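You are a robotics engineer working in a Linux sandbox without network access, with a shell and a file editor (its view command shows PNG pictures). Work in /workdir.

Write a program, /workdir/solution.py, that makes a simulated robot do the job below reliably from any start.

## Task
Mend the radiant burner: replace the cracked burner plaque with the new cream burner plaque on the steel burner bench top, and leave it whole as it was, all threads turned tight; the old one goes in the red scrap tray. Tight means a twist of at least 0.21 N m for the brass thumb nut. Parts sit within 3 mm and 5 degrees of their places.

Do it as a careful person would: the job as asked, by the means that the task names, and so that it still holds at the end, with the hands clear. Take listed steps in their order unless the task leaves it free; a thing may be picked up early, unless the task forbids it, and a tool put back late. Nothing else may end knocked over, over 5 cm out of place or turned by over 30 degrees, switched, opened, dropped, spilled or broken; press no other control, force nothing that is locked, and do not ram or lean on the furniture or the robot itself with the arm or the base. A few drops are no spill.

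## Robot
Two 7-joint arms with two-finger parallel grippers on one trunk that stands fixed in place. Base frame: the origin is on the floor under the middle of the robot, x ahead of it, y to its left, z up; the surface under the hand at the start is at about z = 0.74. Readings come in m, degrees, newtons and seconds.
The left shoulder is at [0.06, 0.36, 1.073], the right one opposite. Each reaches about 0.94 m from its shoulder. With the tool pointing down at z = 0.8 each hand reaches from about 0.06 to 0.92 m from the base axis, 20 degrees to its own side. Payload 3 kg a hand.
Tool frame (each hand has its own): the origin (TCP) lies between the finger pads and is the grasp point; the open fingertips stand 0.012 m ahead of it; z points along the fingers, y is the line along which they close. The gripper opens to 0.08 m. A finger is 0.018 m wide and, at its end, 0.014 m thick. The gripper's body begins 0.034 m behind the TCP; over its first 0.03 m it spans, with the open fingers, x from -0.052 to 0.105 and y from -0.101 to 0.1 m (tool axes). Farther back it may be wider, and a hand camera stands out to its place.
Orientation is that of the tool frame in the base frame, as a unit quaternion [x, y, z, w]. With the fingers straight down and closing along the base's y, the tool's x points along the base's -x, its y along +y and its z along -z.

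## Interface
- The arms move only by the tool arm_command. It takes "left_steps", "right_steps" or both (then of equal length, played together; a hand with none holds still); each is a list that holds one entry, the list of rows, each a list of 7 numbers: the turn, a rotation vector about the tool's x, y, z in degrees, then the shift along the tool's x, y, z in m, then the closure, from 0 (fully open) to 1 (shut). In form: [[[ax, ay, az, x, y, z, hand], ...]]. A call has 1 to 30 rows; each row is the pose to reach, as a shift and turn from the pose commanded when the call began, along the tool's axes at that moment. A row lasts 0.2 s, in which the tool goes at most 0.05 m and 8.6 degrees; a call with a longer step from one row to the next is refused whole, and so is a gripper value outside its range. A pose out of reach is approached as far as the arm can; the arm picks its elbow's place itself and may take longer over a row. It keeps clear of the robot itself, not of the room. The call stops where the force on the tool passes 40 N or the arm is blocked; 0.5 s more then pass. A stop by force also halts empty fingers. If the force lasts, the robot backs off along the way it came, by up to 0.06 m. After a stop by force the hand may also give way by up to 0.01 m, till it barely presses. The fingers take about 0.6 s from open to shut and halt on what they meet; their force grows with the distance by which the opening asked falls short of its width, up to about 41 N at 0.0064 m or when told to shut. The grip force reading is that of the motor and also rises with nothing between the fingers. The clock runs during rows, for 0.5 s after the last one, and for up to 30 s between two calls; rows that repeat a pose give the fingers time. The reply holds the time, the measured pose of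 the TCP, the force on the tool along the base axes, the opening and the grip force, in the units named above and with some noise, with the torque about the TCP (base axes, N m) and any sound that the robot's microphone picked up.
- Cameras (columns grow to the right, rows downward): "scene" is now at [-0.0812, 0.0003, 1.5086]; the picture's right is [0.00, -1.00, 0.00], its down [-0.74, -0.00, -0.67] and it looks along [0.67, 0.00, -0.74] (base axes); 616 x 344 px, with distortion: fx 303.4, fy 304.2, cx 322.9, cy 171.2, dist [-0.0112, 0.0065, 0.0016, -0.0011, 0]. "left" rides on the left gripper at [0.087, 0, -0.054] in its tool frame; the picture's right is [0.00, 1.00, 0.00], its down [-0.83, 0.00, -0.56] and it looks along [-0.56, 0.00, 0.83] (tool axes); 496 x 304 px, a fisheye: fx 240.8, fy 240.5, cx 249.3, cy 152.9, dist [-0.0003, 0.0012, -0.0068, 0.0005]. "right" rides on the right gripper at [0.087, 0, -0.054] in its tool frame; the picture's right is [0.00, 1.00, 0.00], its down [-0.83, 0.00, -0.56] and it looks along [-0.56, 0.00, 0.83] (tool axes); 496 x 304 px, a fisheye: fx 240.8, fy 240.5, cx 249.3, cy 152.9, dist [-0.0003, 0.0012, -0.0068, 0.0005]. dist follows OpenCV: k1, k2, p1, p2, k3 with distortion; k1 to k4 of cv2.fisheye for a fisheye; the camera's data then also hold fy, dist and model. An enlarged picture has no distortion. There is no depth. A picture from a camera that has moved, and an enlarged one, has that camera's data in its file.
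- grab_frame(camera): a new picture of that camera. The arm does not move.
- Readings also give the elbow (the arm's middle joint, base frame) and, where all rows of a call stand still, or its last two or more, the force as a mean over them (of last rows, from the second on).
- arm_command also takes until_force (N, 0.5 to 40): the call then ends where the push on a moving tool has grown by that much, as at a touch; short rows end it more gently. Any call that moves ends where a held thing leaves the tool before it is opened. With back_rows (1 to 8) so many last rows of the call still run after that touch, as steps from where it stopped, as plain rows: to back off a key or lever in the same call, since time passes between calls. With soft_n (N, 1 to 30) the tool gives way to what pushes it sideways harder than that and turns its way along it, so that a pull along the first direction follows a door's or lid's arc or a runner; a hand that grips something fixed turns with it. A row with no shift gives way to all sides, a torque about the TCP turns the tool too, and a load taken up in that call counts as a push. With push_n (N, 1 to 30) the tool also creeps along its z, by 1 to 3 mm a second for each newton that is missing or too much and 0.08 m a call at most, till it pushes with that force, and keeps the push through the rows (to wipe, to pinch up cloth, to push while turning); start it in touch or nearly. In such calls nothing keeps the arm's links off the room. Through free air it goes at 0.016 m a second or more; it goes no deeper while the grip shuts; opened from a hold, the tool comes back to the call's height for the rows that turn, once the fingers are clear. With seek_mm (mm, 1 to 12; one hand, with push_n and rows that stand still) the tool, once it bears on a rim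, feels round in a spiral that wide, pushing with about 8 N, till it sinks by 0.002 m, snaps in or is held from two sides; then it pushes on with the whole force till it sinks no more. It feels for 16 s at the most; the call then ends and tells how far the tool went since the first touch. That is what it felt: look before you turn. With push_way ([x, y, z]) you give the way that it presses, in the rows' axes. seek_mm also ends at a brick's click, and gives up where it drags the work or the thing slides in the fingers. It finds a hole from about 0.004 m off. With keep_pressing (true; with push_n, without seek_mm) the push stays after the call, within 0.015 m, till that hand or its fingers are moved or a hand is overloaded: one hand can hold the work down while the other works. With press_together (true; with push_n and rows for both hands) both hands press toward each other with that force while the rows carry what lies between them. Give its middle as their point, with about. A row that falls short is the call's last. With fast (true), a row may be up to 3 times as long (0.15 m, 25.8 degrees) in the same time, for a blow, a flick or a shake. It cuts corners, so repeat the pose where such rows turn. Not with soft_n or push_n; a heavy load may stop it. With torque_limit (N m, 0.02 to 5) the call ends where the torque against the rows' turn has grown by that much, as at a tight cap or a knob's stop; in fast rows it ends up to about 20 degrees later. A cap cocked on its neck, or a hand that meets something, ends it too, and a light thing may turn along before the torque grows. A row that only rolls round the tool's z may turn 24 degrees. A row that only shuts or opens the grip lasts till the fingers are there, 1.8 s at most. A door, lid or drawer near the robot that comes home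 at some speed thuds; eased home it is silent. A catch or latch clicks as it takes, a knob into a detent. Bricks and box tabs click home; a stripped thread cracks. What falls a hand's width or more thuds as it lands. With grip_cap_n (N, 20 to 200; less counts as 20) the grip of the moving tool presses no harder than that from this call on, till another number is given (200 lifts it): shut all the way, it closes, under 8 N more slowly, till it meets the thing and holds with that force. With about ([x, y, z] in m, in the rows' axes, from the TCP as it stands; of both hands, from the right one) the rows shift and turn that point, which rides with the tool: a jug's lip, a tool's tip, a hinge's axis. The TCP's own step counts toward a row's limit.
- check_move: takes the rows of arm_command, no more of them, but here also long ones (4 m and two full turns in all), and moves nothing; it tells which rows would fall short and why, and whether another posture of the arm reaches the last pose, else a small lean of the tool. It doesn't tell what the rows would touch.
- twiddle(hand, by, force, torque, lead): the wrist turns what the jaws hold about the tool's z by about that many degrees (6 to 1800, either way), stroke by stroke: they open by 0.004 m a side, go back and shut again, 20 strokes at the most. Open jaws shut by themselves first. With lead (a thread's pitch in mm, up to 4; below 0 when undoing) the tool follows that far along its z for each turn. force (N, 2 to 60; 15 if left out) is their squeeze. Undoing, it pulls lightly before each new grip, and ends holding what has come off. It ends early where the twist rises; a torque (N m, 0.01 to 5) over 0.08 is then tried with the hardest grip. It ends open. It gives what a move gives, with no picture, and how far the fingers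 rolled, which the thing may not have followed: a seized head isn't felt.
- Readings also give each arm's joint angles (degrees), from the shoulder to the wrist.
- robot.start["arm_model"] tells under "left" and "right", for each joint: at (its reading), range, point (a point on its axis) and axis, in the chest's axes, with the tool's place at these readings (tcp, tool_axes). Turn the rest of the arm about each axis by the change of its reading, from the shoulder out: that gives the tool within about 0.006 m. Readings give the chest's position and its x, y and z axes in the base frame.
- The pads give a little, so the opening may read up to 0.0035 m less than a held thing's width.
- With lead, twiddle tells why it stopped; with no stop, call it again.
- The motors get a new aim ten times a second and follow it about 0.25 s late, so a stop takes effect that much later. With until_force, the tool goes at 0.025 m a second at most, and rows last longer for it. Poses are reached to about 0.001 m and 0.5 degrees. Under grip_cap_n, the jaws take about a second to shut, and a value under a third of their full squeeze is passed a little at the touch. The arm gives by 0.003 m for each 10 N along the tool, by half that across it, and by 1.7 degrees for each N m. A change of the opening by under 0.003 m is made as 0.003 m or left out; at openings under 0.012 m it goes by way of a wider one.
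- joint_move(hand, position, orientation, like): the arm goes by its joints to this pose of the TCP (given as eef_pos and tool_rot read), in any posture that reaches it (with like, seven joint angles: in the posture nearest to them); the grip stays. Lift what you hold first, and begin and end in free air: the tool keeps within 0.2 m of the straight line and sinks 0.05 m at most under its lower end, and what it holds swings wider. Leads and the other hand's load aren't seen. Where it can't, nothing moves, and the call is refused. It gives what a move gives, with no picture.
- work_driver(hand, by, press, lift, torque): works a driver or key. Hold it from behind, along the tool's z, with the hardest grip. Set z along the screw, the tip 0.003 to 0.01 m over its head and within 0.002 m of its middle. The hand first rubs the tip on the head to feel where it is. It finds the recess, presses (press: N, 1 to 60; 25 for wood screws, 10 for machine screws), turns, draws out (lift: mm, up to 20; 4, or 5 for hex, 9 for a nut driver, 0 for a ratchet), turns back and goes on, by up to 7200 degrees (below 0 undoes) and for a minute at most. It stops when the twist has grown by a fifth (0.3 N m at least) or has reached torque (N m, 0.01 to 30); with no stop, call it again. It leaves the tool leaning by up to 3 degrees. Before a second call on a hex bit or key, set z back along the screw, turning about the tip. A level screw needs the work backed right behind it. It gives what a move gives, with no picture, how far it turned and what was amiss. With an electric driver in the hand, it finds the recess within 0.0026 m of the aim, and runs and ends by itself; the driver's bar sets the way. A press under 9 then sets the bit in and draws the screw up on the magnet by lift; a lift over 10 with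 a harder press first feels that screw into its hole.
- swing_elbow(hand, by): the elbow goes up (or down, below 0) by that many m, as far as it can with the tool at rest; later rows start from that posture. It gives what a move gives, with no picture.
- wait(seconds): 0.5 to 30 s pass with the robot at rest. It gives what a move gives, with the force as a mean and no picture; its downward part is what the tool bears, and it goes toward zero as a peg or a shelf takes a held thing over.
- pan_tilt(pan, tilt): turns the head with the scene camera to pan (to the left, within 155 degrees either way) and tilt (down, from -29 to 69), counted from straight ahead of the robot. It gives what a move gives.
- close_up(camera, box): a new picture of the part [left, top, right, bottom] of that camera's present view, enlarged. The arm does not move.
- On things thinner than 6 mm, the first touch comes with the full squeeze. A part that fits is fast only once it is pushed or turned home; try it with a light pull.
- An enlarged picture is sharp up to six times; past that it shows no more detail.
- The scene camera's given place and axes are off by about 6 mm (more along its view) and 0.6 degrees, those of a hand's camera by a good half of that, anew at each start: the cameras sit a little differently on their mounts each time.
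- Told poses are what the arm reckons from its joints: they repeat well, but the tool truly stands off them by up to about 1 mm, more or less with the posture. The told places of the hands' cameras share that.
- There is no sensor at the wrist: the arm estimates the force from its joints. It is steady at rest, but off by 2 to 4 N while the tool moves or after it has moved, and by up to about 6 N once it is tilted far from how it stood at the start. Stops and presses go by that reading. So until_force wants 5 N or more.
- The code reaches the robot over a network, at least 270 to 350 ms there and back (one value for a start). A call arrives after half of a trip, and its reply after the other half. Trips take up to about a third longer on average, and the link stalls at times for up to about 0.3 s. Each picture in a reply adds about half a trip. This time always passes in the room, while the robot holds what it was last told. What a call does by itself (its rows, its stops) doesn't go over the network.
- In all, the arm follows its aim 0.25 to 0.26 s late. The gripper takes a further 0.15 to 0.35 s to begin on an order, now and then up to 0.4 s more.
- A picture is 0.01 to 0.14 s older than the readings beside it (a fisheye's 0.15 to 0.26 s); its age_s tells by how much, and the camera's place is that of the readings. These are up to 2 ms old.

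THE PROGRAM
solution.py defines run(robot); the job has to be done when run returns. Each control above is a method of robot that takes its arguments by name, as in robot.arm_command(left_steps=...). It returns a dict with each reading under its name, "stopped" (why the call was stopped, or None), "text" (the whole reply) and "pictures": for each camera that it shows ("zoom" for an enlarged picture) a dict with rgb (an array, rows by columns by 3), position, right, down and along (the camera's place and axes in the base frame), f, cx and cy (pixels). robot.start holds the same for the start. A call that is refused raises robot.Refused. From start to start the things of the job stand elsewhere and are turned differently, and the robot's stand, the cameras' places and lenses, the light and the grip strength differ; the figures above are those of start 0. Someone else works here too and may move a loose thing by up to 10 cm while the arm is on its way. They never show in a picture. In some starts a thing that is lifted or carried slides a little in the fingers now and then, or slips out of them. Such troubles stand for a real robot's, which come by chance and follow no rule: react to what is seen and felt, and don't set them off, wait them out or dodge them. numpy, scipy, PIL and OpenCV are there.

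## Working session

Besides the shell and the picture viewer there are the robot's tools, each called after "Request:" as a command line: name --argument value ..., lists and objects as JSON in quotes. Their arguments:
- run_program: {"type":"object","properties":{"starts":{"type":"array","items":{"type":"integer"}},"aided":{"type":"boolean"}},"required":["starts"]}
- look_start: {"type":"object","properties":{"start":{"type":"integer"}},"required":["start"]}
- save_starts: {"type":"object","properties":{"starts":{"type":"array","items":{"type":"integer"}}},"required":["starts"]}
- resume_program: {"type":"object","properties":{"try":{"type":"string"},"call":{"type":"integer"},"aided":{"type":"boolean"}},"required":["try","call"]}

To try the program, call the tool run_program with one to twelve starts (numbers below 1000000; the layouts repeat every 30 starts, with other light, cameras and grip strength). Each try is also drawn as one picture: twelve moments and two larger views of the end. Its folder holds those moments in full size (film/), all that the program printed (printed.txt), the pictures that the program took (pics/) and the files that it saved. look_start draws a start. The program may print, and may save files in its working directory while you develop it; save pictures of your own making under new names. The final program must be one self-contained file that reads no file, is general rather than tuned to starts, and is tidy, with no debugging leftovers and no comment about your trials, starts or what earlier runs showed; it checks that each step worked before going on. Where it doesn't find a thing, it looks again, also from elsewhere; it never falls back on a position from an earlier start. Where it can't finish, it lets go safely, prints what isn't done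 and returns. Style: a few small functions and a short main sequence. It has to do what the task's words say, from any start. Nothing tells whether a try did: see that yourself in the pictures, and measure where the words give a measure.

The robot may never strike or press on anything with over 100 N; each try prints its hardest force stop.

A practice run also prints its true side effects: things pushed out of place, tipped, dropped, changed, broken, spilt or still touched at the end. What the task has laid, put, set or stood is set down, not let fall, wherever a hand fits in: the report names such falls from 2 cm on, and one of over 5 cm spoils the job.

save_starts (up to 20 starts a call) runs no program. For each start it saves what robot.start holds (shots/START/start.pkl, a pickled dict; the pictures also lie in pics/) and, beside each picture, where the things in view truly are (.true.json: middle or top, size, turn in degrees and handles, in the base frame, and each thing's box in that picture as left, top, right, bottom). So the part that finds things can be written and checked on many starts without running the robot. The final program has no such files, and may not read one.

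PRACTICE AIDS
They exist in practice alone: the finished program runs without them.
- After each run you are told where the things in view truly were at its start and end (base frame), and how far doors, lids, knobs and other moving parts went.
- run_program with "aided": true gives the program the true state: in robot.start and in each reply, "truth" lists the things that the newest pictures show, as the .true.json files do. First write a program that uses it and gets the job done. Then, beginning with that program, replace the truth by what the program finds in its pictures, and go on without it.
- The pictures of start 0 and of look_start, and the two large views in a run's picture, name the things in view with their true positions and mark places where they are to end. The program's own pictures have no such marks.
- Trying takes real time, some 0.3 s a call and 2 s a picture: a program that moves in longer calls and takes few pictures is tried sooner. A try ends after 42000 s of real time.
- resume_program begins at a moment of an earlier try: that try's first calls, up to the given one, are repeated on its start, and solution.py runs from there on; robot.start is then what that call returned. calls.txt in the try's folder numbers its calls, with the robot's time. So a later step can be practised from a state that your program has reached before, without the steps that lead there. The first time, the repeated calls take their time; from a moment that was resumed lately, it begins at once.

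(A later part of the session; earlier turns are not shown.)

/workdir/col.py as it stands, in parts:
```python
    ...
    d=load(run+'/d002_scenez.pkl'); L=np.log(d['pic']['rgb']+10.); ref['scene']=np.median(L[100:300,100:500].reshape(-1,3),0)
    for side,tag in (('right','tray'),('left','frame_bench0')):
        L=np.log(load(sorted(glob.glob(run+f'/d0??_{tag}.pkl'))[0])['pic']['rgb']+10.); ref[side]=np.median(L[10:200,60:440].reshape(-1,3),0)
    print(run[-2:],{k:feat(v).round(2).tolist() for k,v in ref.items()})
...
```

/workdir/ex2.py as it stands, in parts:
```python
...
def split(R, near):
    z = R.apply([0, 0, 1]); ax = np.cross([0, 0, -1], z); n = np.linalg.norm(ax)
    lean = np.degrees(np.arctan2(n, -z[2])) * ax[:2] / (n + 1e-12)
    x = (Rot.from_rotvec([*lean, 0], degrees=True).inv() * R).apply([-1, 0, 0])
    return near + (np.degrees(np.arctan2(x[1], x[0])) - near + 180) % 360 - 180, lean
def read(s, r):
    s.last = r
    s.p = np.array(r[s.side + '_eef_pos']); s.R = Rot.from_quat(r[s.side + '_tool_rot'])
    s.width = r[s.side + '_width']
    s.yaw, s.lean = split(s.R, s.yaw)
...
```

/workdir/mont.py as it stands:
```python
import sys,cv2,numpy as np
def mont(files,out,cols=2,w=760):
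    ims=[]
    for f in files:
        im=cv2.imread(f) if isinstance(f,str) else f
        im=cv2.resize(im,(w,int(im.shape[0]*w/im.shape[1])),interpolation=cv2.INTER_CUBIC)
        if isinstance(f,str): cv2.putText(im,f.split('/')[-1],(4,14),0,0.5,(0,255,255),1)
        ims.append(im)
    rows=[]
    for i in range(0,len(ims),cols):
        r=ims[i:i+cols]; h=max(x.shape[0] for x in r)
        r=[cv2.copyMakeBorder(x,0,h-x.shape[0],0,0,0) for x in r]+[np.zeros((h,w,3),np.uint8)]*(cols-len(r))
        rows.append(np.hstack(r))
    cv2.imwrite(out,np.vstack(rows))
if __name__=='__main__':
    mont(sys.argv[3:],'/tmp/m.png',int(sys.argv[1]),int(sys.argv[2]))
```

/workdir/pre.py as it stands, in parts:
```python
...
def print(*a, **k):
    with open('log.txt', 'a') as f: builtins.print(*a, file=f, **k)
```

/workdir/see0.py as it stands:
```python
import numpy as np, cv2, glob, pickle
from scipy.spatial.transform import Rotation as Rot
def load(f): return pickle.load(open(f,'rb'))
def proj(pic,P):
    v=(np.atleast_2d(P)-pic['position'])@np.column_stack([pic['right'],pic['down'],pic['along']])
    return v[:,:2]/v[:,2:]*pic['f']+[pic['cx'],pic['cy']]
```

```bash
cd /workdir; ls runs/016_start35/pics | head -5; python3 - <<'EOF'
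s=open('col.py').read()
s=s.replace("""for side,tag in (('right','tray'),('left','frame_bench0')):
        L=np.log(load(sorted(glob.glob(run+f'/d0??_{tag}.pkl'))[0])['pic']['rgb']+10.); ref[side]=np.median(L[10:200,60:440].reshape(-1,3),0)""","""for side in ('right','left'):
        L=np.log(cv2.imread(run+f'/pics/000_{side}.png')[...,::-1]+10.); ref[side]=np.median(L[10:120,120:380].reshape(-1,3),0)""")
open('col.py','w').write(s)
EOF
python3 col.py
```

```text
000_left.json
000_left.png
000_right.json
000_right.png
000_scene.json
30 {'scene': [4.97, 0.05, 0.08], 'right': [5.08, 0.01, 0.08], 'left': [5.06, 0.03, 0.06]}
31 {'scene': [4.91, 0.04, 0.1], 'right': [5.05, 0.01, 0.09], 'left': [4.87, 0.01, 0.06]}
33 {'scene': [5.06, 0.06, 0.11], 'right': [4.96, 0.09, 0.08], 'left': [5.04, 0.04, 0.12]}
35 {'scene': [4.98, 0.02, 0.06], 'right': [4.86, 0.02, 0.08], 'left': [4.92, 0.04, 0.09]}
36 {'scene': [4.95, 0.04, 0.07], 'right': [5.0, 0.03, 0.07], 'left': [5.02, 0.06, 0.07]}
38 {'scene': [4.87, 0.02, 0.03], 'right': [5.04, 0.04, 0.05], 'left': [5.19, 0.03, 0.05]}
39 {'scene': [5.03, 0.11, 0.1], 'right': [4.92, 0.04, 0.09], 'left': [5.19, 0.04, 0.09]}
40 {'scene': [5.13, -0.07, 0.0], 'right': [5.17, 0.02, 0.03], 'left': [5.13, -0.03, 0.02]}
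41 {'scene': [5.06, 0.02, 0.01], 'right': [4.8, 0.06, 0.04], 'left': [5.23, 0.0, 0.02]}
42 {'scene': [5.03, 0.03, 0.05], 'right': [5.16, 0.03, 0.04], 'left': [5.15, 0.05, 0.06]}
43 {'scene': [5.05, 0.05, 0.11], 'right': [5.26, 0.01, 0.11], 'left': [5.11, 0.02, 0.09]}
45 {'scene': [5.0, -0.01, 0.03], 'right': [5.02, 0.11, 0.1], 'left': [5.19, 0.01, 0.04]}
('scene', 'new') 12
    L [0.19 0.2  0.26 0.27 0.31 0.33 0.34]
    a [-0.01 -0.01 -0.01  0.    0.01  0.02  0.03]
    b [0.07 0.07 0.08 0.09 0.11 0.11 0.11]
('hand', 'nut') 207
    L [-0.98 -0.85 -0.63 -0.37  0.    0.28  0.4 ]
    a [-0.02  0.01  0.08  0.19  0.26  0.39  0.45]
    b [-0.03  0.18  0.51  0.78  0.82  0.84  0.86]
('hand', 'bench') 440
    L [-1.54 -0.64 -0.26 -0.    0.34  0.47  0.57]
    a [-0.13 -0.09 -0.05 -0.01  0.02  0.06  0.98]
    b [-0.11 -0.07 -0.03 -0.01  0.01  0.03  0.09]
('hand', 'old') 22
    L [-0.72 -0.71 -0.66 -0.47 -0.36 -0.27 -0.25]
    a [-0.02 -0.01  0.04  0.07  0.11  0.11  0.11]
    b [0.02 0.02 0.02 0.04 0.06 0.08 0.08]
('hand', 'body') 11
    L [-0.71 -0.7  -0.66 -0.56 -0.46 -0.22 -0.16]
    a [-0.06 -0.06 -0.04  0.02  0.04  0.04  0.04]
    b [-0.02 -0.02 -0.01 -0.    0.01  0.02  0.02]
('hand', 'new') 22
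    L [-0.14 -0.09 -0.01  0.15  0.28  0.3   0.3 ]
    a [-0.04 -0.04  0.01  0.02  0.05  0.09  0.11]
    b [0.06 0.07 0.1  0.11 0.13 0.15 0.16]
```

```bash
cd /workdir; cat > core.py <<'EOF'
import cv2
import numpy as np
from scipy.spatial.transform import Rotation

MM = 0.001
BENCH = 0.74
X, Y, Z = np.eye(3)


def pose(at=(0, 0, 0), turn=(0, 0, 0)):
    """4x4 transforms from positions and rotation vectors in degrees; both may be arrays."""
    at, turn = np.broadcast_arrays(np.array(at, float), np.array(turn, float))
    out = np.zeros(at.shape[:-1] + (4, 4))
    out[..., :3, :3] = Rotation.from_rotvec(turn.reshape(-1, 3).copy(), degrees=True).as_matrix().reshape(at.shape + (3,))
    out[..., :3, 3] = at
    out[..., 3, 3] = 1
    return out


def place(poses, points):
    return points @ np.swapaxes(poses[..., :3, :3], -1, -2) + poses[..., None, :3, 3]


def where(poses):
    return poses[..., :3, 3]


inv = np.linalg.inv


def length(vectors):
    return np.linalg.norm(vectors, axis=-1)


def line(a, b, face, other=None, step=4):
    a, b = np.array(a, float), np.array(b, float)
    n = max(2, round(length(b - a) / step))
    return [[*(a + (b - a) * (k + 0.5) / n), *(b - a) / length(b - a), *face, *(face if other is None else other), 0] for k in range(n)]


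def circle(x, z, r, face, other=None, n=24):
    rows = []
    for a in np.arange(n) * 2 * np.pi / n:
        out = np.array([np.cos(a), np.sin(a), 0])
        f, g = (k[0] * out + k[1] * Z for k in (face, other or face))
        rows.append([*(r * out + [x, 0, z]), *np.cross(Z, out), *f, *g, 0])
    return rows


def flanks(x, heights, r, n=16):
    rows = []
    for a in np.arange(n) * 2 * np.pi / n:
        f, out, g = (np.array([np.cos(b), np.sin(b), 0]) for b in (a - np.pi / n, a, a + np.pi / n))
        rows += [[*(r * out + [x, 0, z]), *Z, *f, *g, 1] for z in heights]
    return rows


def block(half, at=(0, 0, 0), step=4):
    rows = []
    for u, v, w in ((X, Y, Z), (Y, Z, X), (Z, X, Y)):
        for f in (v, -v):
            for g in (w, -w):
                rows += line((f + g - u) * half + at, (f + g + u) * half + at, f, g, step)
    return rows


class View:
    def __init__(self, picture, mount, grey):
        self.told = np.eye(4)
        self.told[:3] = np.column_stack([picture[k] for k in ('right', 'down', 'along', 'position')])
        self.camera = self.told @ mount
        self.f, self.centre = picture['f'], complex(picture['cx'], picture['cy'])
        self.colour = cv2.GaussianBlur(np.log(picture['rgb'].astype(np.float32) + 10), (0, 0), 1.0) - np.float32(grey)
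        gx, gy = (cv2.Sobel(self.colour, -1, *d) / 8 for d in ((1, 0), (0, 1)))
        power = (gx * gx + gy * gy).sum(2)
        self.edges = ((gx + 1j * gy) ** 2).sum(2) / (cv2.dilate(power, np.ones((7, 7))) + 6 * np.median(power))

    def pixels(self, points):
        p = (points - where(self.camera)) @ self.camera[:3, :3]
        return self.centre + self.f * (p[..., 0] + 1j * p[..., 1]) / np.maximum(p[..., 2], 1e-3)

    def shows(self, px):
        return (px.real > 0) & (px.imag > 0) & (px.real < self.edges.shape[1] - 1) & (px.imag < self.edges.shape[0] - 1)

    def read(self, image, px):
        h, w = image.shape[:2]
        return image[np.clip(px.imag + 0.5, 0, h - 1).astype(int), np.clip(px.real + 0.5, 0, w - 1).astype(int)]

    def outline(self, model, poses):
        """Pixels, unit normals and visibility of a model's edge samples."""
        points = place(poses, model[:, :3] * MM)
        sight = where(inv(poses) @ self.camera)[..., None, :] - model[:, :3] * MM
        a, b = ((sight * model[:, k:k + 3]).sum(-1) > 0 for k in (6, 9))
        px = self.pixels(points)
        normal = 1j * (self.pixels(place(poses, (model[:, :3] + model[:, 3:6]) * MM)) - px)
        return px, normal / (abs(normal) + 1e-9), (a | b) & ~(a & b & (model[:, 12] > 0)) & self.shows(px)

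    def match(self, model, at, reach):
        """Model points, their normals, the pixels of the nearest picture edges and their weights."""
        px, normal, seen = self.outline(model, at)
        px, normal = px[seen], normal[seen]
        sigma = np.maximum(reach * self.f / length(place(at, model[seen, :3] * MM) - where(self.camera)), 1.2)
        span = np.ceil(2.5 * sigma.max(initial=1))
        steps = np.arange(-span, span + 1)
        fit = (self.read(self.edges, px[:, None] + normal[:, None] * steps) / normal[:, None] ** 2).real
        weight = np.maximum(fit, 0) ** 3 * np.exp(-0.5 * (steps / sigma[:, None]) ** 2)
        total = weight.sum(1) + 1e-9
        return model[seen, :3] * MM, normal, px + normal * (weight @ steps) / total, np.minimum(total, 1)


def refine(model, views, at, give, reaches=(3, 2, 1.3, 0.8, 0.5, 0.3)):
    """Pulls a pose onto the pictures' edges. give: how far it may go (mm along, degrees about its own axes)."""
    unit = np.array(give, float) * [MM, MM, MM, 1, 1, 1]
    start, x = at, np.zeros(6)
    for reach in np.repeat(reaches, 4):
        trial = (x + np.vstack([np.zeros(6), 0.01 * np.eye(6)])) * unit
        poses = start @ pose(trial[:, :3], trial[:, 3:])
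        errors, weights = [], []
        for view in views:
            points, normal, target, weight = view.match(model, poses[0], reach * MM)
            errors.append(((view.pixels(place(poses, points)) - target) / normal).real)
            weights.append(weight)
        error, weight = np.hstack(errors), np.hstack(weights)
        slope = (error[1:] - error[0]) / 0.01
        x -= np.linalg.solve(slope * weight @ slope.T + 10 * np.eye(6), slope * weight @ error[0] + 10 * x)
    at = start @ pose(x[:3] * unit[:3], x[3:] * unit[3:])
    return at, support(model, views, at)


def support(model, views, at):
    weight = np.hstack([view.match(model, at, 0.4 * MM)[3] for view in views])
    return weight.sum() / max(len(weight), 0.2 * len(model) * len(views))
EOF
cat > vis.py <<'EOF'
from core import *
import pickle,glob
from mont import mont
def load(f): return pickle.load(open(f,'rb'))
def draw(pic,view,model,at,tag=''):
    im=pic['rgb'][...,::-1].copy(); k=2
    im=cv2.resize(im,None,fx=k,fy=k,interpolation=cv2.INTER_CUBIC)
    px,n,seen=view.outline(model,at); w=view.match(model,at,0.4*MM)[3]
    for p,q,ww in zip(px[seen],n[seen],w):
        a=(p+0.5+0.5j)*k-0.5-0.5j; t=1j*q*4
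        cv2.line(im,(int((a-t).real*16),int((a-t).imag*16)),(int((a+t).real*16),int((a+t).imag*16)),(0,255,0) if ww>0.5 else (255,0,255),1,cv2.LINE_AA,4)
    cv2.putText(im,tag,(6,28),0,0.9,(0,255,255),2)
    return im
def truth(d,key,near):
    ts=[t for t in d['truth'] if key in t['name'] and 'centre' in t]
    return min(ts,key=lambda t:length(np.array(t['centre'])[:2]-near[:2]))
EOF
cat > t1.py <<'EOF'
from vis import *
NUT=np.array(circle(0,9,13.4,(0,1),(1,0),40)+circle(0,9,3.9,(0,1),n=12)+circle(0,-3,13.6,(1,0),(0,-1),32)+flanks(0,(-1,3,7),13.7)
  +circle(0,-9,6.5,(0,-1),(0.6,-0.8))+circle(0,-9,3.9,(0,-1),n=12))
ims=[]
for f in sorted(glob.glob('runs/016_start3[05]/d0??_nutR_cal.pkl'))[:12]:
    d=load(f); t=truth(d,'nut',d['p']); v=View(d['pic'],np.eye(4),0)
    at,s=refine(NUT,[v],pose(t['centre']),[5,5,5,0,0,0],(6,4,3,2,1.3,.8,.5,.3))
    print(f,(where(at)-t['centre']).round(4)*1000,round(s,2))
    ims.append(draw(d['pic'],v,NUT,at,'%.2f'%s))
mont(ims,'/tmp/m.png',4,480)
EOF
time python3 t1.py
```

```text
runs/016_start30/d003_nutR_cal.pkl [-9.7  8.8 17.2] 0.37
runs/016_start30/d004_nutR_cal.pkl [-13.2 -10.3  20.3] 0.26
runs/016_start30/d005_nutR_cal.pkl [-1.1  1.3  3.7] 0.68
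runs/016_start30/d006_nutR_cal.pkl [ 2.8 -0.1  3.4] 0.61
runs/016_start30/d007_nutR_cal.pkl [-6.1 -9.2  5.7] 0.22
runs/016_start30/d008_nutR_cal.pkl [-1.3  1.3  3.5] 0.7
runs/016_start30/d009_nutR_cal.pkl [ 2.7 -0.1  3.1] 0.68
runs/016_start35/d003_nutR_cal.pkl [-12.7   6.3  10.3] 0.34
runs/016_start35/d004_nutR_cal.pkl [-14.5 -11.1  12.5] 0.28
runs/016_start35/d005_nutR_cal.pkl [-0.  -0.7 -4.1] 0.61
runs/016_start35/d006_nutR_cal.pkl [-0.7 -0.9 -4.2] 0.62
runs/016_start35/d007_nutR_cal.pkl [ 1.1 -0.6 -4.6] 0.61
real	0m0.807s
user	0m0.938s
sys	0m0.087s
```

View /tmp/m.png

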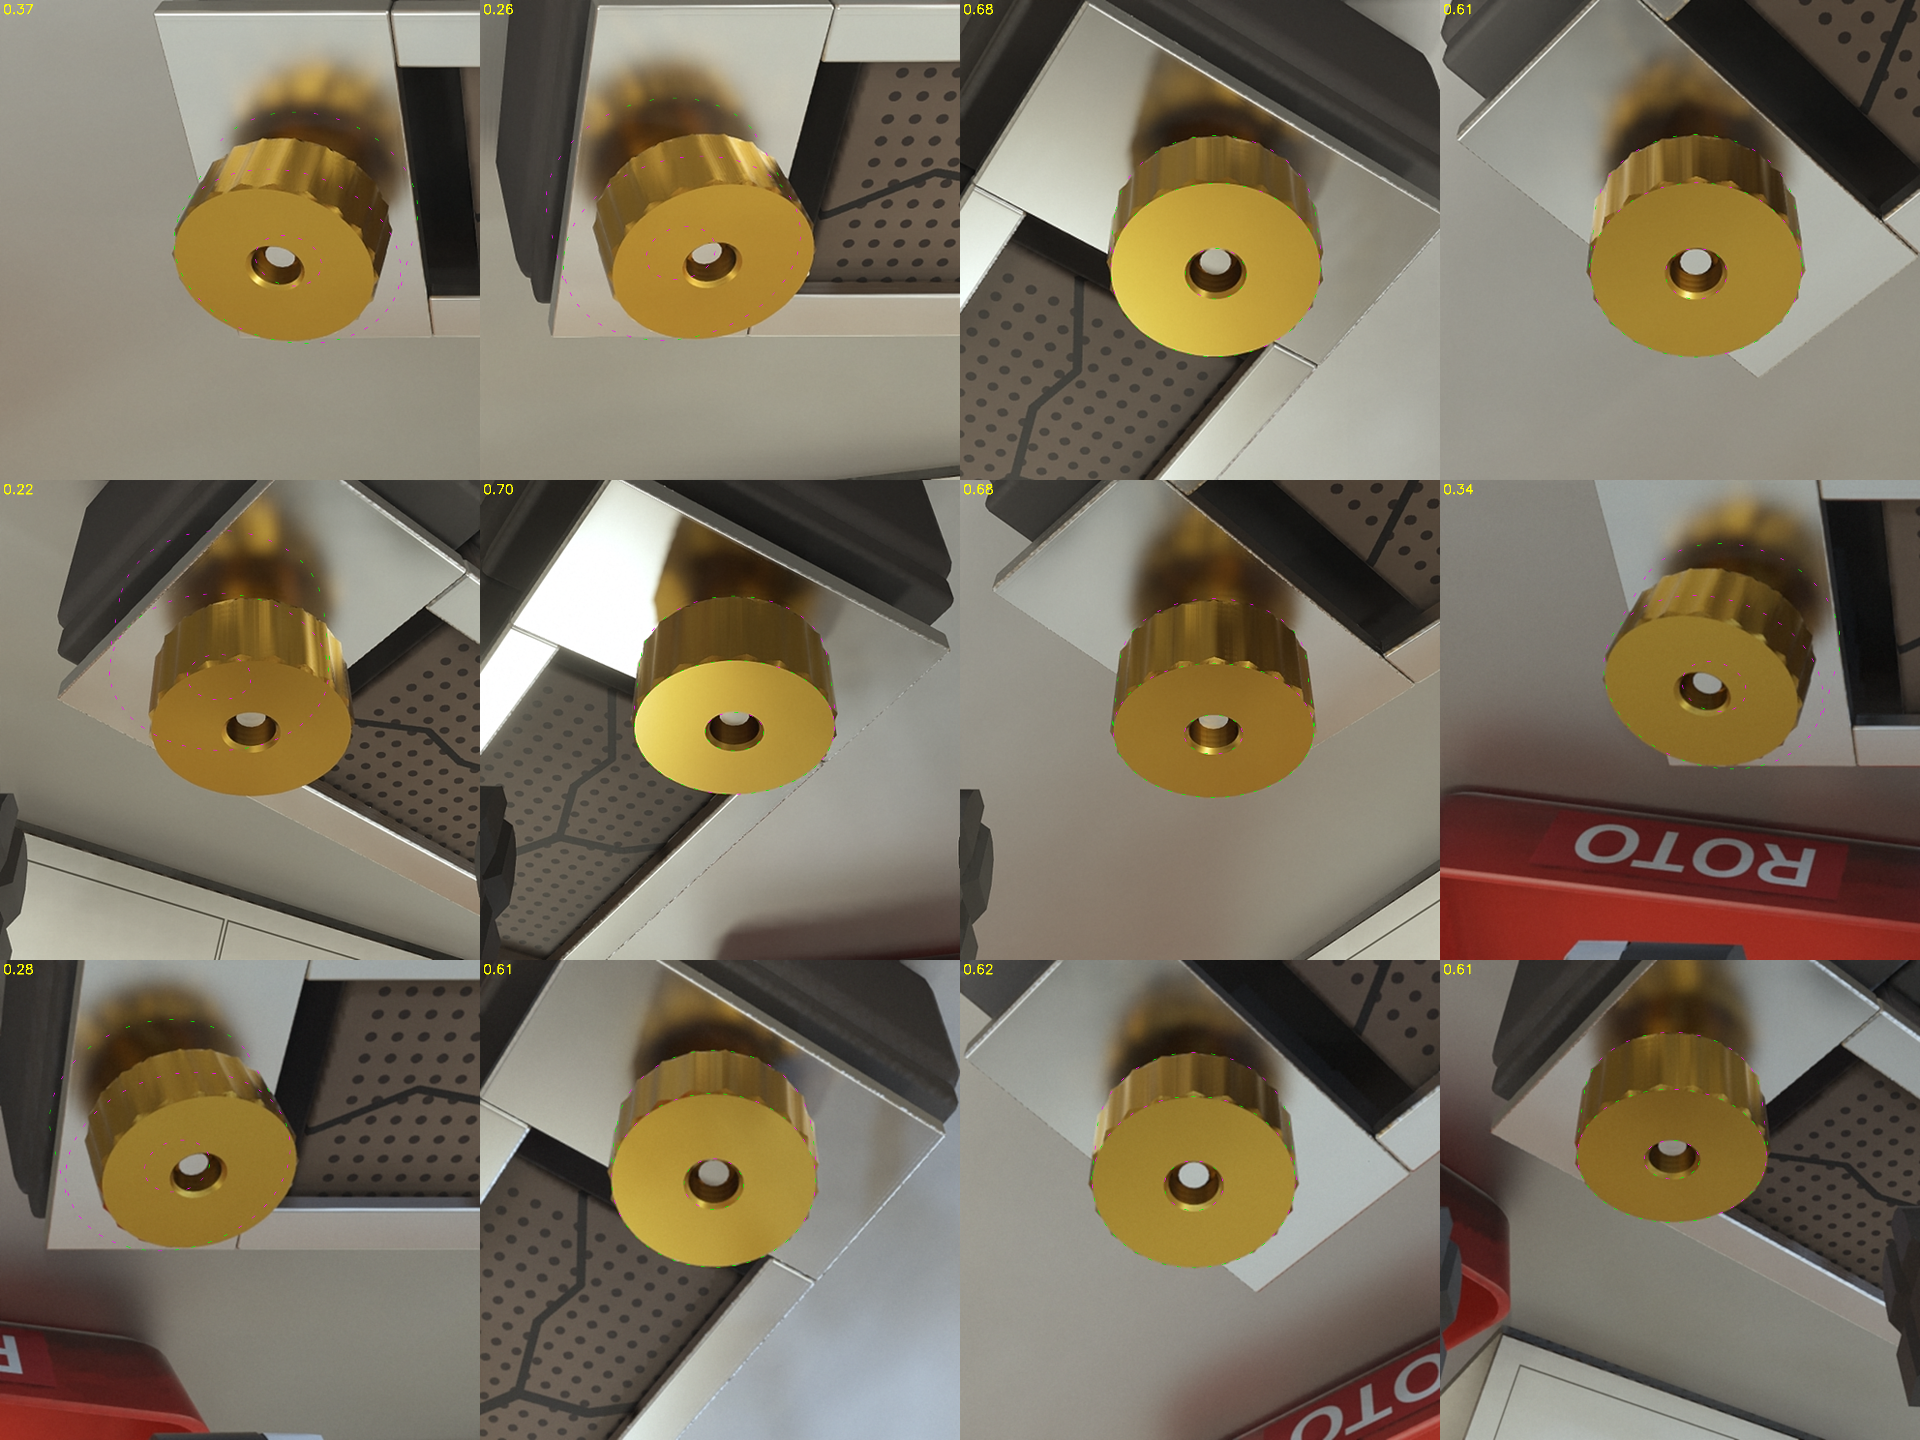

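```bash
cd /workdir; cat >> core.py <<'EOF'


RANDOM = np.random.default_rng(0)


def rough(model, views, poses, blur):
    """How well each of many poses lies on the pictures' edges, to within the blur."""
    total = count = 0
    for view in views:
        sigma = max(blur * view.f / length(where(poses).mean(0) - where(view.camera)), 1)
        soft = cv2.GaussianBlur(view.edges.astype(np.complex64)[..., None].view(np.float32), (0, 0), sigma).view(np.complex64)[..., 0] * sigma
        sums = []
        for some in np.array_split(poses, len(poses) // 500 + 1):
            px, normal, seen = view.outline(model, some)
            sums.append([(np.tanh(2 * (view.read(soft, px) * normal.conj() ** 2).real) * seen).sum(1), seen.sum(1)])
        t, c = np.hstack(sums)
        total, count = total + t, count + c
    return total / np.maximum(count, 0.2 * len(model) * len(views))


def search(model, views, seeds, give, blur=2, keep=40, final=6):
    """The best fit that can be reached from any of the seed poses, and its support."""
    few = model[::len(model) // 100 + 1]
    seeds = seeds[np.argsort(-rough(few, views, seeds, blur * MM))[:keep]]
    for k in (1, 0.7, 0.5, 0.35):
        step = RANDOM.normal(size=(len(seeds), 40, 6)) * give * k
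        step[:, 0] = 0
        trials = seeds[:, None] @ pose(step[..., :3] * MM, step[..., 3:])
        score = rough(few, views, trials.reshape(-1, 4, 4), blur * k * MM).reshape(len(seeds), -1)
        seeds = trials[np.arange(len(seeds)), score.argmax(1)][np.argsort(-score.max(1))]
    return max((refine(model, views, seed, give, (1.3, 0.8, 0.5, 0.3)) for seed in seeds[:final]), key=lambda fit: fit[1])


def scatter(at, radius, step):
    x, y = np.mgrid[-radius:radius + 1e-6:step, -radius:radius + 1e-6:step].reshape(2, -1)
    return pose(np.column_stack([x, y, 0 * x])[np.hypot(x, y) <= radius]) @ at
EOF
cat > t1.py <<'EOF'
from vis import *
from scipy.optimize import least_squares
import time
NUT=np.array(circle(0,9,13.4,(0,1),(1,0),40)+circle(0,9,3.9,(0,1),n=12)+circle(0,-3,13.6,(1,0),(0,-1),32)+flanks(0,(-1,3,7),13.7)
  +circle(0,-9,6.5,(0,-1),(0.6,-0.8))+circle(0,-9,3.9,(0,-1),n=12))
def calib(views,fits,z):
    seen=[place(inv(v.told),where(f)[None])[0] for v,f in zip(views,fits)]
    def res(x):
        m=pose(x[:3]*3*MM,x[3:6]*0.3); c=np.array([[x[6],x[7],z]])
        out=[]
        for v,s in zip(views,seen):
            p=place(inv(v.told@m),c)[0]
            out+=[*((p/length(p)-s/length(s))*length(s)/(0.2*MM)),(length(p)-length(s))/(1.5*MM)]
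        return np.r_[out,x[:6]]
    r=least_squares(res,np.r_[np.zeros(6),where(fits[0])[:2]],x_scale=[1]*6+[MM]*2)
    return pose(r.x[:3]*3*MM,r.x[3:6]*0.3),r
if __name__=='__main__':
  M={}
  for run in sorted(glob.glob('runs/016_*')):
    for side,tag in (('right','nutR'),('left','nutL')):
        fs=sorted(glob.glob(run+f'/d0??_{tag}_cal.pkl'))
        if not fs: continue
        views=[];fits=[];ss=[]; t0=time.time()
        for f in fs:
            d=load(f); t=truth(d,'nut',d['p']); v=View(d['pic'],np.eye(4),0)
            at,s=search(NUT,[v],scatter(pose(t['centre']),0.016,0.002),[1.5,1.5,1.5,0,0,0],1.5,10,3)
            views.append(v);fits.append(at);ss.append(s)
        m,r=calib(views,fits,0.811); M[run[-2:],side]=m
        fun=r.fun[:-6].reshape(-1,4)
        print(run[-2:],side,np.round(ss,2),'mount',(r.x[:6]*[3,3,3,.3,.3,.3]).round(2),'nut',((r.x[6:]-t['centre'][:2])*1000).round(2),'res',(length(fun[:,:3])*0.2).round(2),(fun[:,3]*1.5).round(1),'%.1fs'%(time.time()-t0))
  pickle.dump(M,open('mounts.pkl','wb'))
EOF
time python3 t1.py
```

```text
30 right [0.63 0.55 0.67 0.62 0.58 0.69 0.69] mount [-1.25 -3.59  0.94 -0.04  0.11  0.12] nut [0.71 0.31] res [0.16 0.23 0.09 0.32 0.19 0.29 0.15] [-0.1 -0.6  0.6  0.8 -0.6  0.5  0.2] 0.7s
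30 left [0.62 0.59 0.58 0.73 0.58 0.64 0.54] mount [ 0.72  0.36 -3.39  0.16 -0.32 -0.07] nut [-0.07  0.38] res [0.25 0.13 0.12 0.25 0.09 0.17 0.19] [0.3 0.2 0.8 0.2 0.3 0.5 0.9] 0.6s
31 right [0.62 0.6  0.59 0.59 0.6  0.59 0.66] mount [-0.05 -1.7  -6.74  0.19 -0.05 -0.15] nut [-0.72 -0.58] res [0.15 0.16 0.09 0.06 0.25 0.17 0.12] [ 0.2  1.1  0.8  1.3  0.7 -0.   0.2] 0.6s
31 left [0.65 0.66 0.62 0.74 0.64 0.66 0.61] mount [ 2.66  4.54 -2.7  -0.04  0.24 -0.22] nut [ 0.12 -0.1 ] res [0.19 0.27 0.12 0.05 0.13 0.07 0.05] [1.4 1.1 1.2 1.9 0.5 0.7 0.3] 0.7s
33 right [0.64 0.58 0.61 0.61 0.54 0.69 0.65] mount [-0.65  2.1  -2.16 -0.03 -0.09  0.17] nut [-1.49  0.59] res [0.09 0.13 0.14 0.15 0.07 0.12 0.17] [-0.1  0.   0.5  1.1  0.2  0.2  0.6] 0.6s
33 left [0.56 0.61 0.53 0.77 0.56 0.57 0.55] mount [-3.82  4.36  0.55 -0.16  0.09 -0.28] nut [-0.68 -0.57] res [0.13 0.12 0.14 0.2  0.16 0.2  0.15] [ 0.  -0.4  0.6  1.   0.3  0.1  0.5] 0.6s
35 right [0.66 0.62 0.64 0.61 0.59 0.67 0.67] mount [ 0.83  0.55 -3.55 -0.6  -0.1  -0.07] nut [-0.42 -0.81] res [0.12 0.38 0.12 0.26 0.3  0.18 0.05] [ 0.4  1.   0.5  0.9 -0.5 -0.3  0.4] 0.6s
35 left [0.67 0.66 0.59 0.74 0.65 0.62 0.58] mount [ 2.11  1.32 -0.13  0.01 -0.04  0.06] nut [ 0.04 -1.4 ] res [0.1  0.06 0.09 0.04 0.12 0.15 0.09] [-0.3 -0.2  0.1  0.3 -0.8 -0.2 -0.1] 0.6s
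36 right [0.65 0.56 0.67 0.63 0.55 0.7  0.73] mount [-3.17  0.16 -3.81 -0.15 -0.09  0.03] nut [-0.69 -0.5 ] res [0.07 0.25 0.05 0.32 0.08 0.11 0.1 ] [ 0.6 -0.  -0.2  0.   0.4 -0.3  0.4] 0.6s
36 left [0.55 0.58 0.55 0.72 0.56 0.54 0.5 ] mount [-1.84  2.82 -3.53 -0.01 -0.01  0.13] nut [ 0.19 -1.64] res [0.12 0.18 0.09 0.1  0.18 0.11 0.12] [ 1.1  0.3  1.1  1.1 -0.2  0.5  0.6] 0.7s
38 right [0.62 0.61 0.67 0.64 0.54 0.73 0.69] mount [ 0.21  1.86  2.79 -0.19  0.66  0.31] nut [0.24 0.93] res [0.07 0.18 0.21 0.06 0.12 0.28 0.2 ] [ 0.8 -0.7  0.3  0.6  0.   0.2  0.4] 0.6s
38 left [0.59 0.59 0.56 0.73 0.58 0.6  0.58] mount [-0.59  3.66 -0.41  0.21  0.26  0.03] nut [0.3 1. ] res [0.02 0.09 0.05 0.09 0.14 0.22 0.08] [0.3 0.  0.7 0.6 0.3 0.5 0.6] 0.6s
39 right [0.56 0.55 0.64 0.57 0.54 0.68 0.58] mount [ 2.27  5.18 -1.76 -0.09 -0.55  0.34] nut [0.49 0.29] res [0.26 0.26 0.06 0.22 0.22 0.05 0.06] [ 0.8  0.8  0.7  0.8 -0.3  0.3  0.2] 0.6s
39 left [0.64 0.6  0.62 0.68 0.62 0.63 0.6 ] mount [ 0.38 -4.6  -0.62 -0.17 -0.05  0.07] nut [ 0.19 -0.06] res [0.3  0.22 0.19 0.25 0.23 0.15 0.25] [-0.5 -0.6 -0.5  1.3 -0.8 -0.6  0.7] 0.7s
40 right [0.61 0.6  0.64 0.67 0.5  0.69 0.58] mount [-3.27  1.98  1.61  0.19 -0.49  0.07] nut [-0.67 -0.16] res [0.12 0.13 0.03 0.04 0.15 0.23 0.26] [ 0.  -0.   0.2  0.3 -0.1 -0.3  0.2] 0.7s
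40 left [0.57 0.61 0.58 0.69 0.63 0.56 0.51] mount [ 0.95  1.2   6.52  0.1  -0.29 -0.18] nut [-0.45 -0.25] res [0.04 0.13 0.04 0.01 0.28 0.25 0.19] [-0.5 -0.3  0.1  0.6 -0.1  0.6  0.1] 0.7s
41 right [0.59 0.52 0.64 0.56 0.57 0.71 0.65] mount [ 1.14  3.48 -0.94 -0.02  0.28 -0.13] nut [-0.95  0.23] res [0.13 0.06 0.15 0.12 0.04 0.12 0.01] [ 0.3 -0.1  0.3  0.7 -0.3 -0.1  0.4] 0.7s
41 left [0.32 0.6  0.62 0.78 0.29 0.28 0.63] mount [-2.86 12.26  2.07  3.58  0.52 -4.35] nut [-2.56  0.23] res [3.22 1.56 4.72 0.94 6.93 2.65 6.05] [ 1.1  7.5  9.7 11.3  1.6  0.1  8.5] 0.7s
42 right [0.61 0.6  0.64 0.61 0.35 0.71 0.66] mount [ 5.7  11.87 -7.94  3.65 -1.21  0.19] nut [-0.4  -2.37] res [1.01 0.85 1.88 0.88 8.88 3.27 2.91] [ 3.3  1.1  1.7  3.2  8.8 -1.5  0.4] 0.7s
42 left [0.6  0.57 0.56 0.7  0.62 0.6  0.62] mount [ 1.89 -3.78  6.57 -0.03  0.14  0.14] nut [ 0.01 -0.55] res [0.12 0.21 0.19 0.07 0.05 0.14 0.06] [-1.  -1.  -0.1  0.  -1.  -0.6 -1.6] 0.7s
43 right [0.61 0.58 0.66 0.63 0.54 0.71 0.61] mount [ 0.94  1.46 -1.49  0.13  0.02 -0.21] nut [ 1.11 -0.08] res [0.22 0.14 0.19 0.29 0.15 0.05 0.1 ] [ 1.   0.4  0.7  1.  -0.3 -0.2  0.4] 0.7s
45 right [0.61 0.62 0.68 0.64 0.58 0.71 0.67] mount [ 0.9   1.35  5.62 -0.09 -0.29 -0.04] nut [-1.4   0.27] res [0.08 0.11 0.2  0.07 0.2  0.12 0.1 ] [ 0.  -0.3  0.7  0.5  0.3  1.   0.5] 0.7s
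45 left [0.63 0.64 0.63 0.77 0.65 0.6  0.65] mount [ 3.93 -0.32  0.01  0.2  -0.08 -0.07] nut [-0.52  0.47] res [0.02 0.04 0.16 0.08 0.22 0.18 0.23] [-0.3 -0.   0.6  1.3 -0.1 -0.2 -0.1] 0.7s
real	0m15.873s
user	0m15.380s
sys	0m0.588s
```

```bash
cd /workdir; cat > rect.py <<'EOF'
from vis import *
M=pickle.load(open('mounts.pkl','rb'))
def view(f,grey=0):
    d=load(f); run=f.split('/')[1][-2:]
    return d,View(d['pic'],M.get((run,d['side']),np.eye(4)),grey)
def rect(f,origin,yaw,z,xr,yr,res=0.125,gain=1.0,grid=10):
    d,v=view(f)
    xs=np.arange(*xr,res); ys=np.arange(*yr,res)
    P=np.stack([*np.meshgrid(xs,ys),np.zeros((len(ys),len(xs)))],-1)*MM
    px=v.pixels(place(pose([*origin,z],[0,0,yaw]),P.reshape(-1,3))).reshape(len(ys),len(xs))
    im=cv2.remap(d['pic']['rgb'][...,::-1],px.real.astype('f4'),px.imag.astype('f4'),cv2.INTER_CUBIC)
    im=(255*(im/255.)**(1/gain)).astype('u1')
    for x in range(int(np.ceil(xr[0]/grid))*grid,xr[1],grid):
        u=int((x-xr[0])/res); cv2.putText(im,str(x),(u+2,12),0,0.4,(0,255,255),1)
        for y in range(int(np.ceil(yr[0]/grid))*grid,yr[1],grid):
            w=int((y-yr[0])/res); cv2.drawMarker(im,(u,w),(0,255,255),cv2.MARKER_CROSS,7,1); cv2.putText(im,str(y),(0,w-2),0,0.4,(0,255,255),1)
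    cv2.putText(im,f[9:-4]+' z=%.3f'%z,(30,im.shape[0]-8),0,0.5,(0,255,0),1)
    return im
EOF
python3 - <<'EOF'
from rect import *
ims=[]
for f,z in (('runs/016_start35/d033_old.pkl',0.788),('runs/016_start35/d035_old_held.pkl',0.788),('runs/016_start35/d041_new_held.pkl',0.788),('runs/016_start35/d040_new_held.pkl',0.788)):
    ims.append(rect(f,(0.6246,0.1892),90,z,(-190,-75),(-50,50),gain=1.8))
mont(ims,'/tmp/m.png',2,920)
EOF
```

```text
(no output)
```

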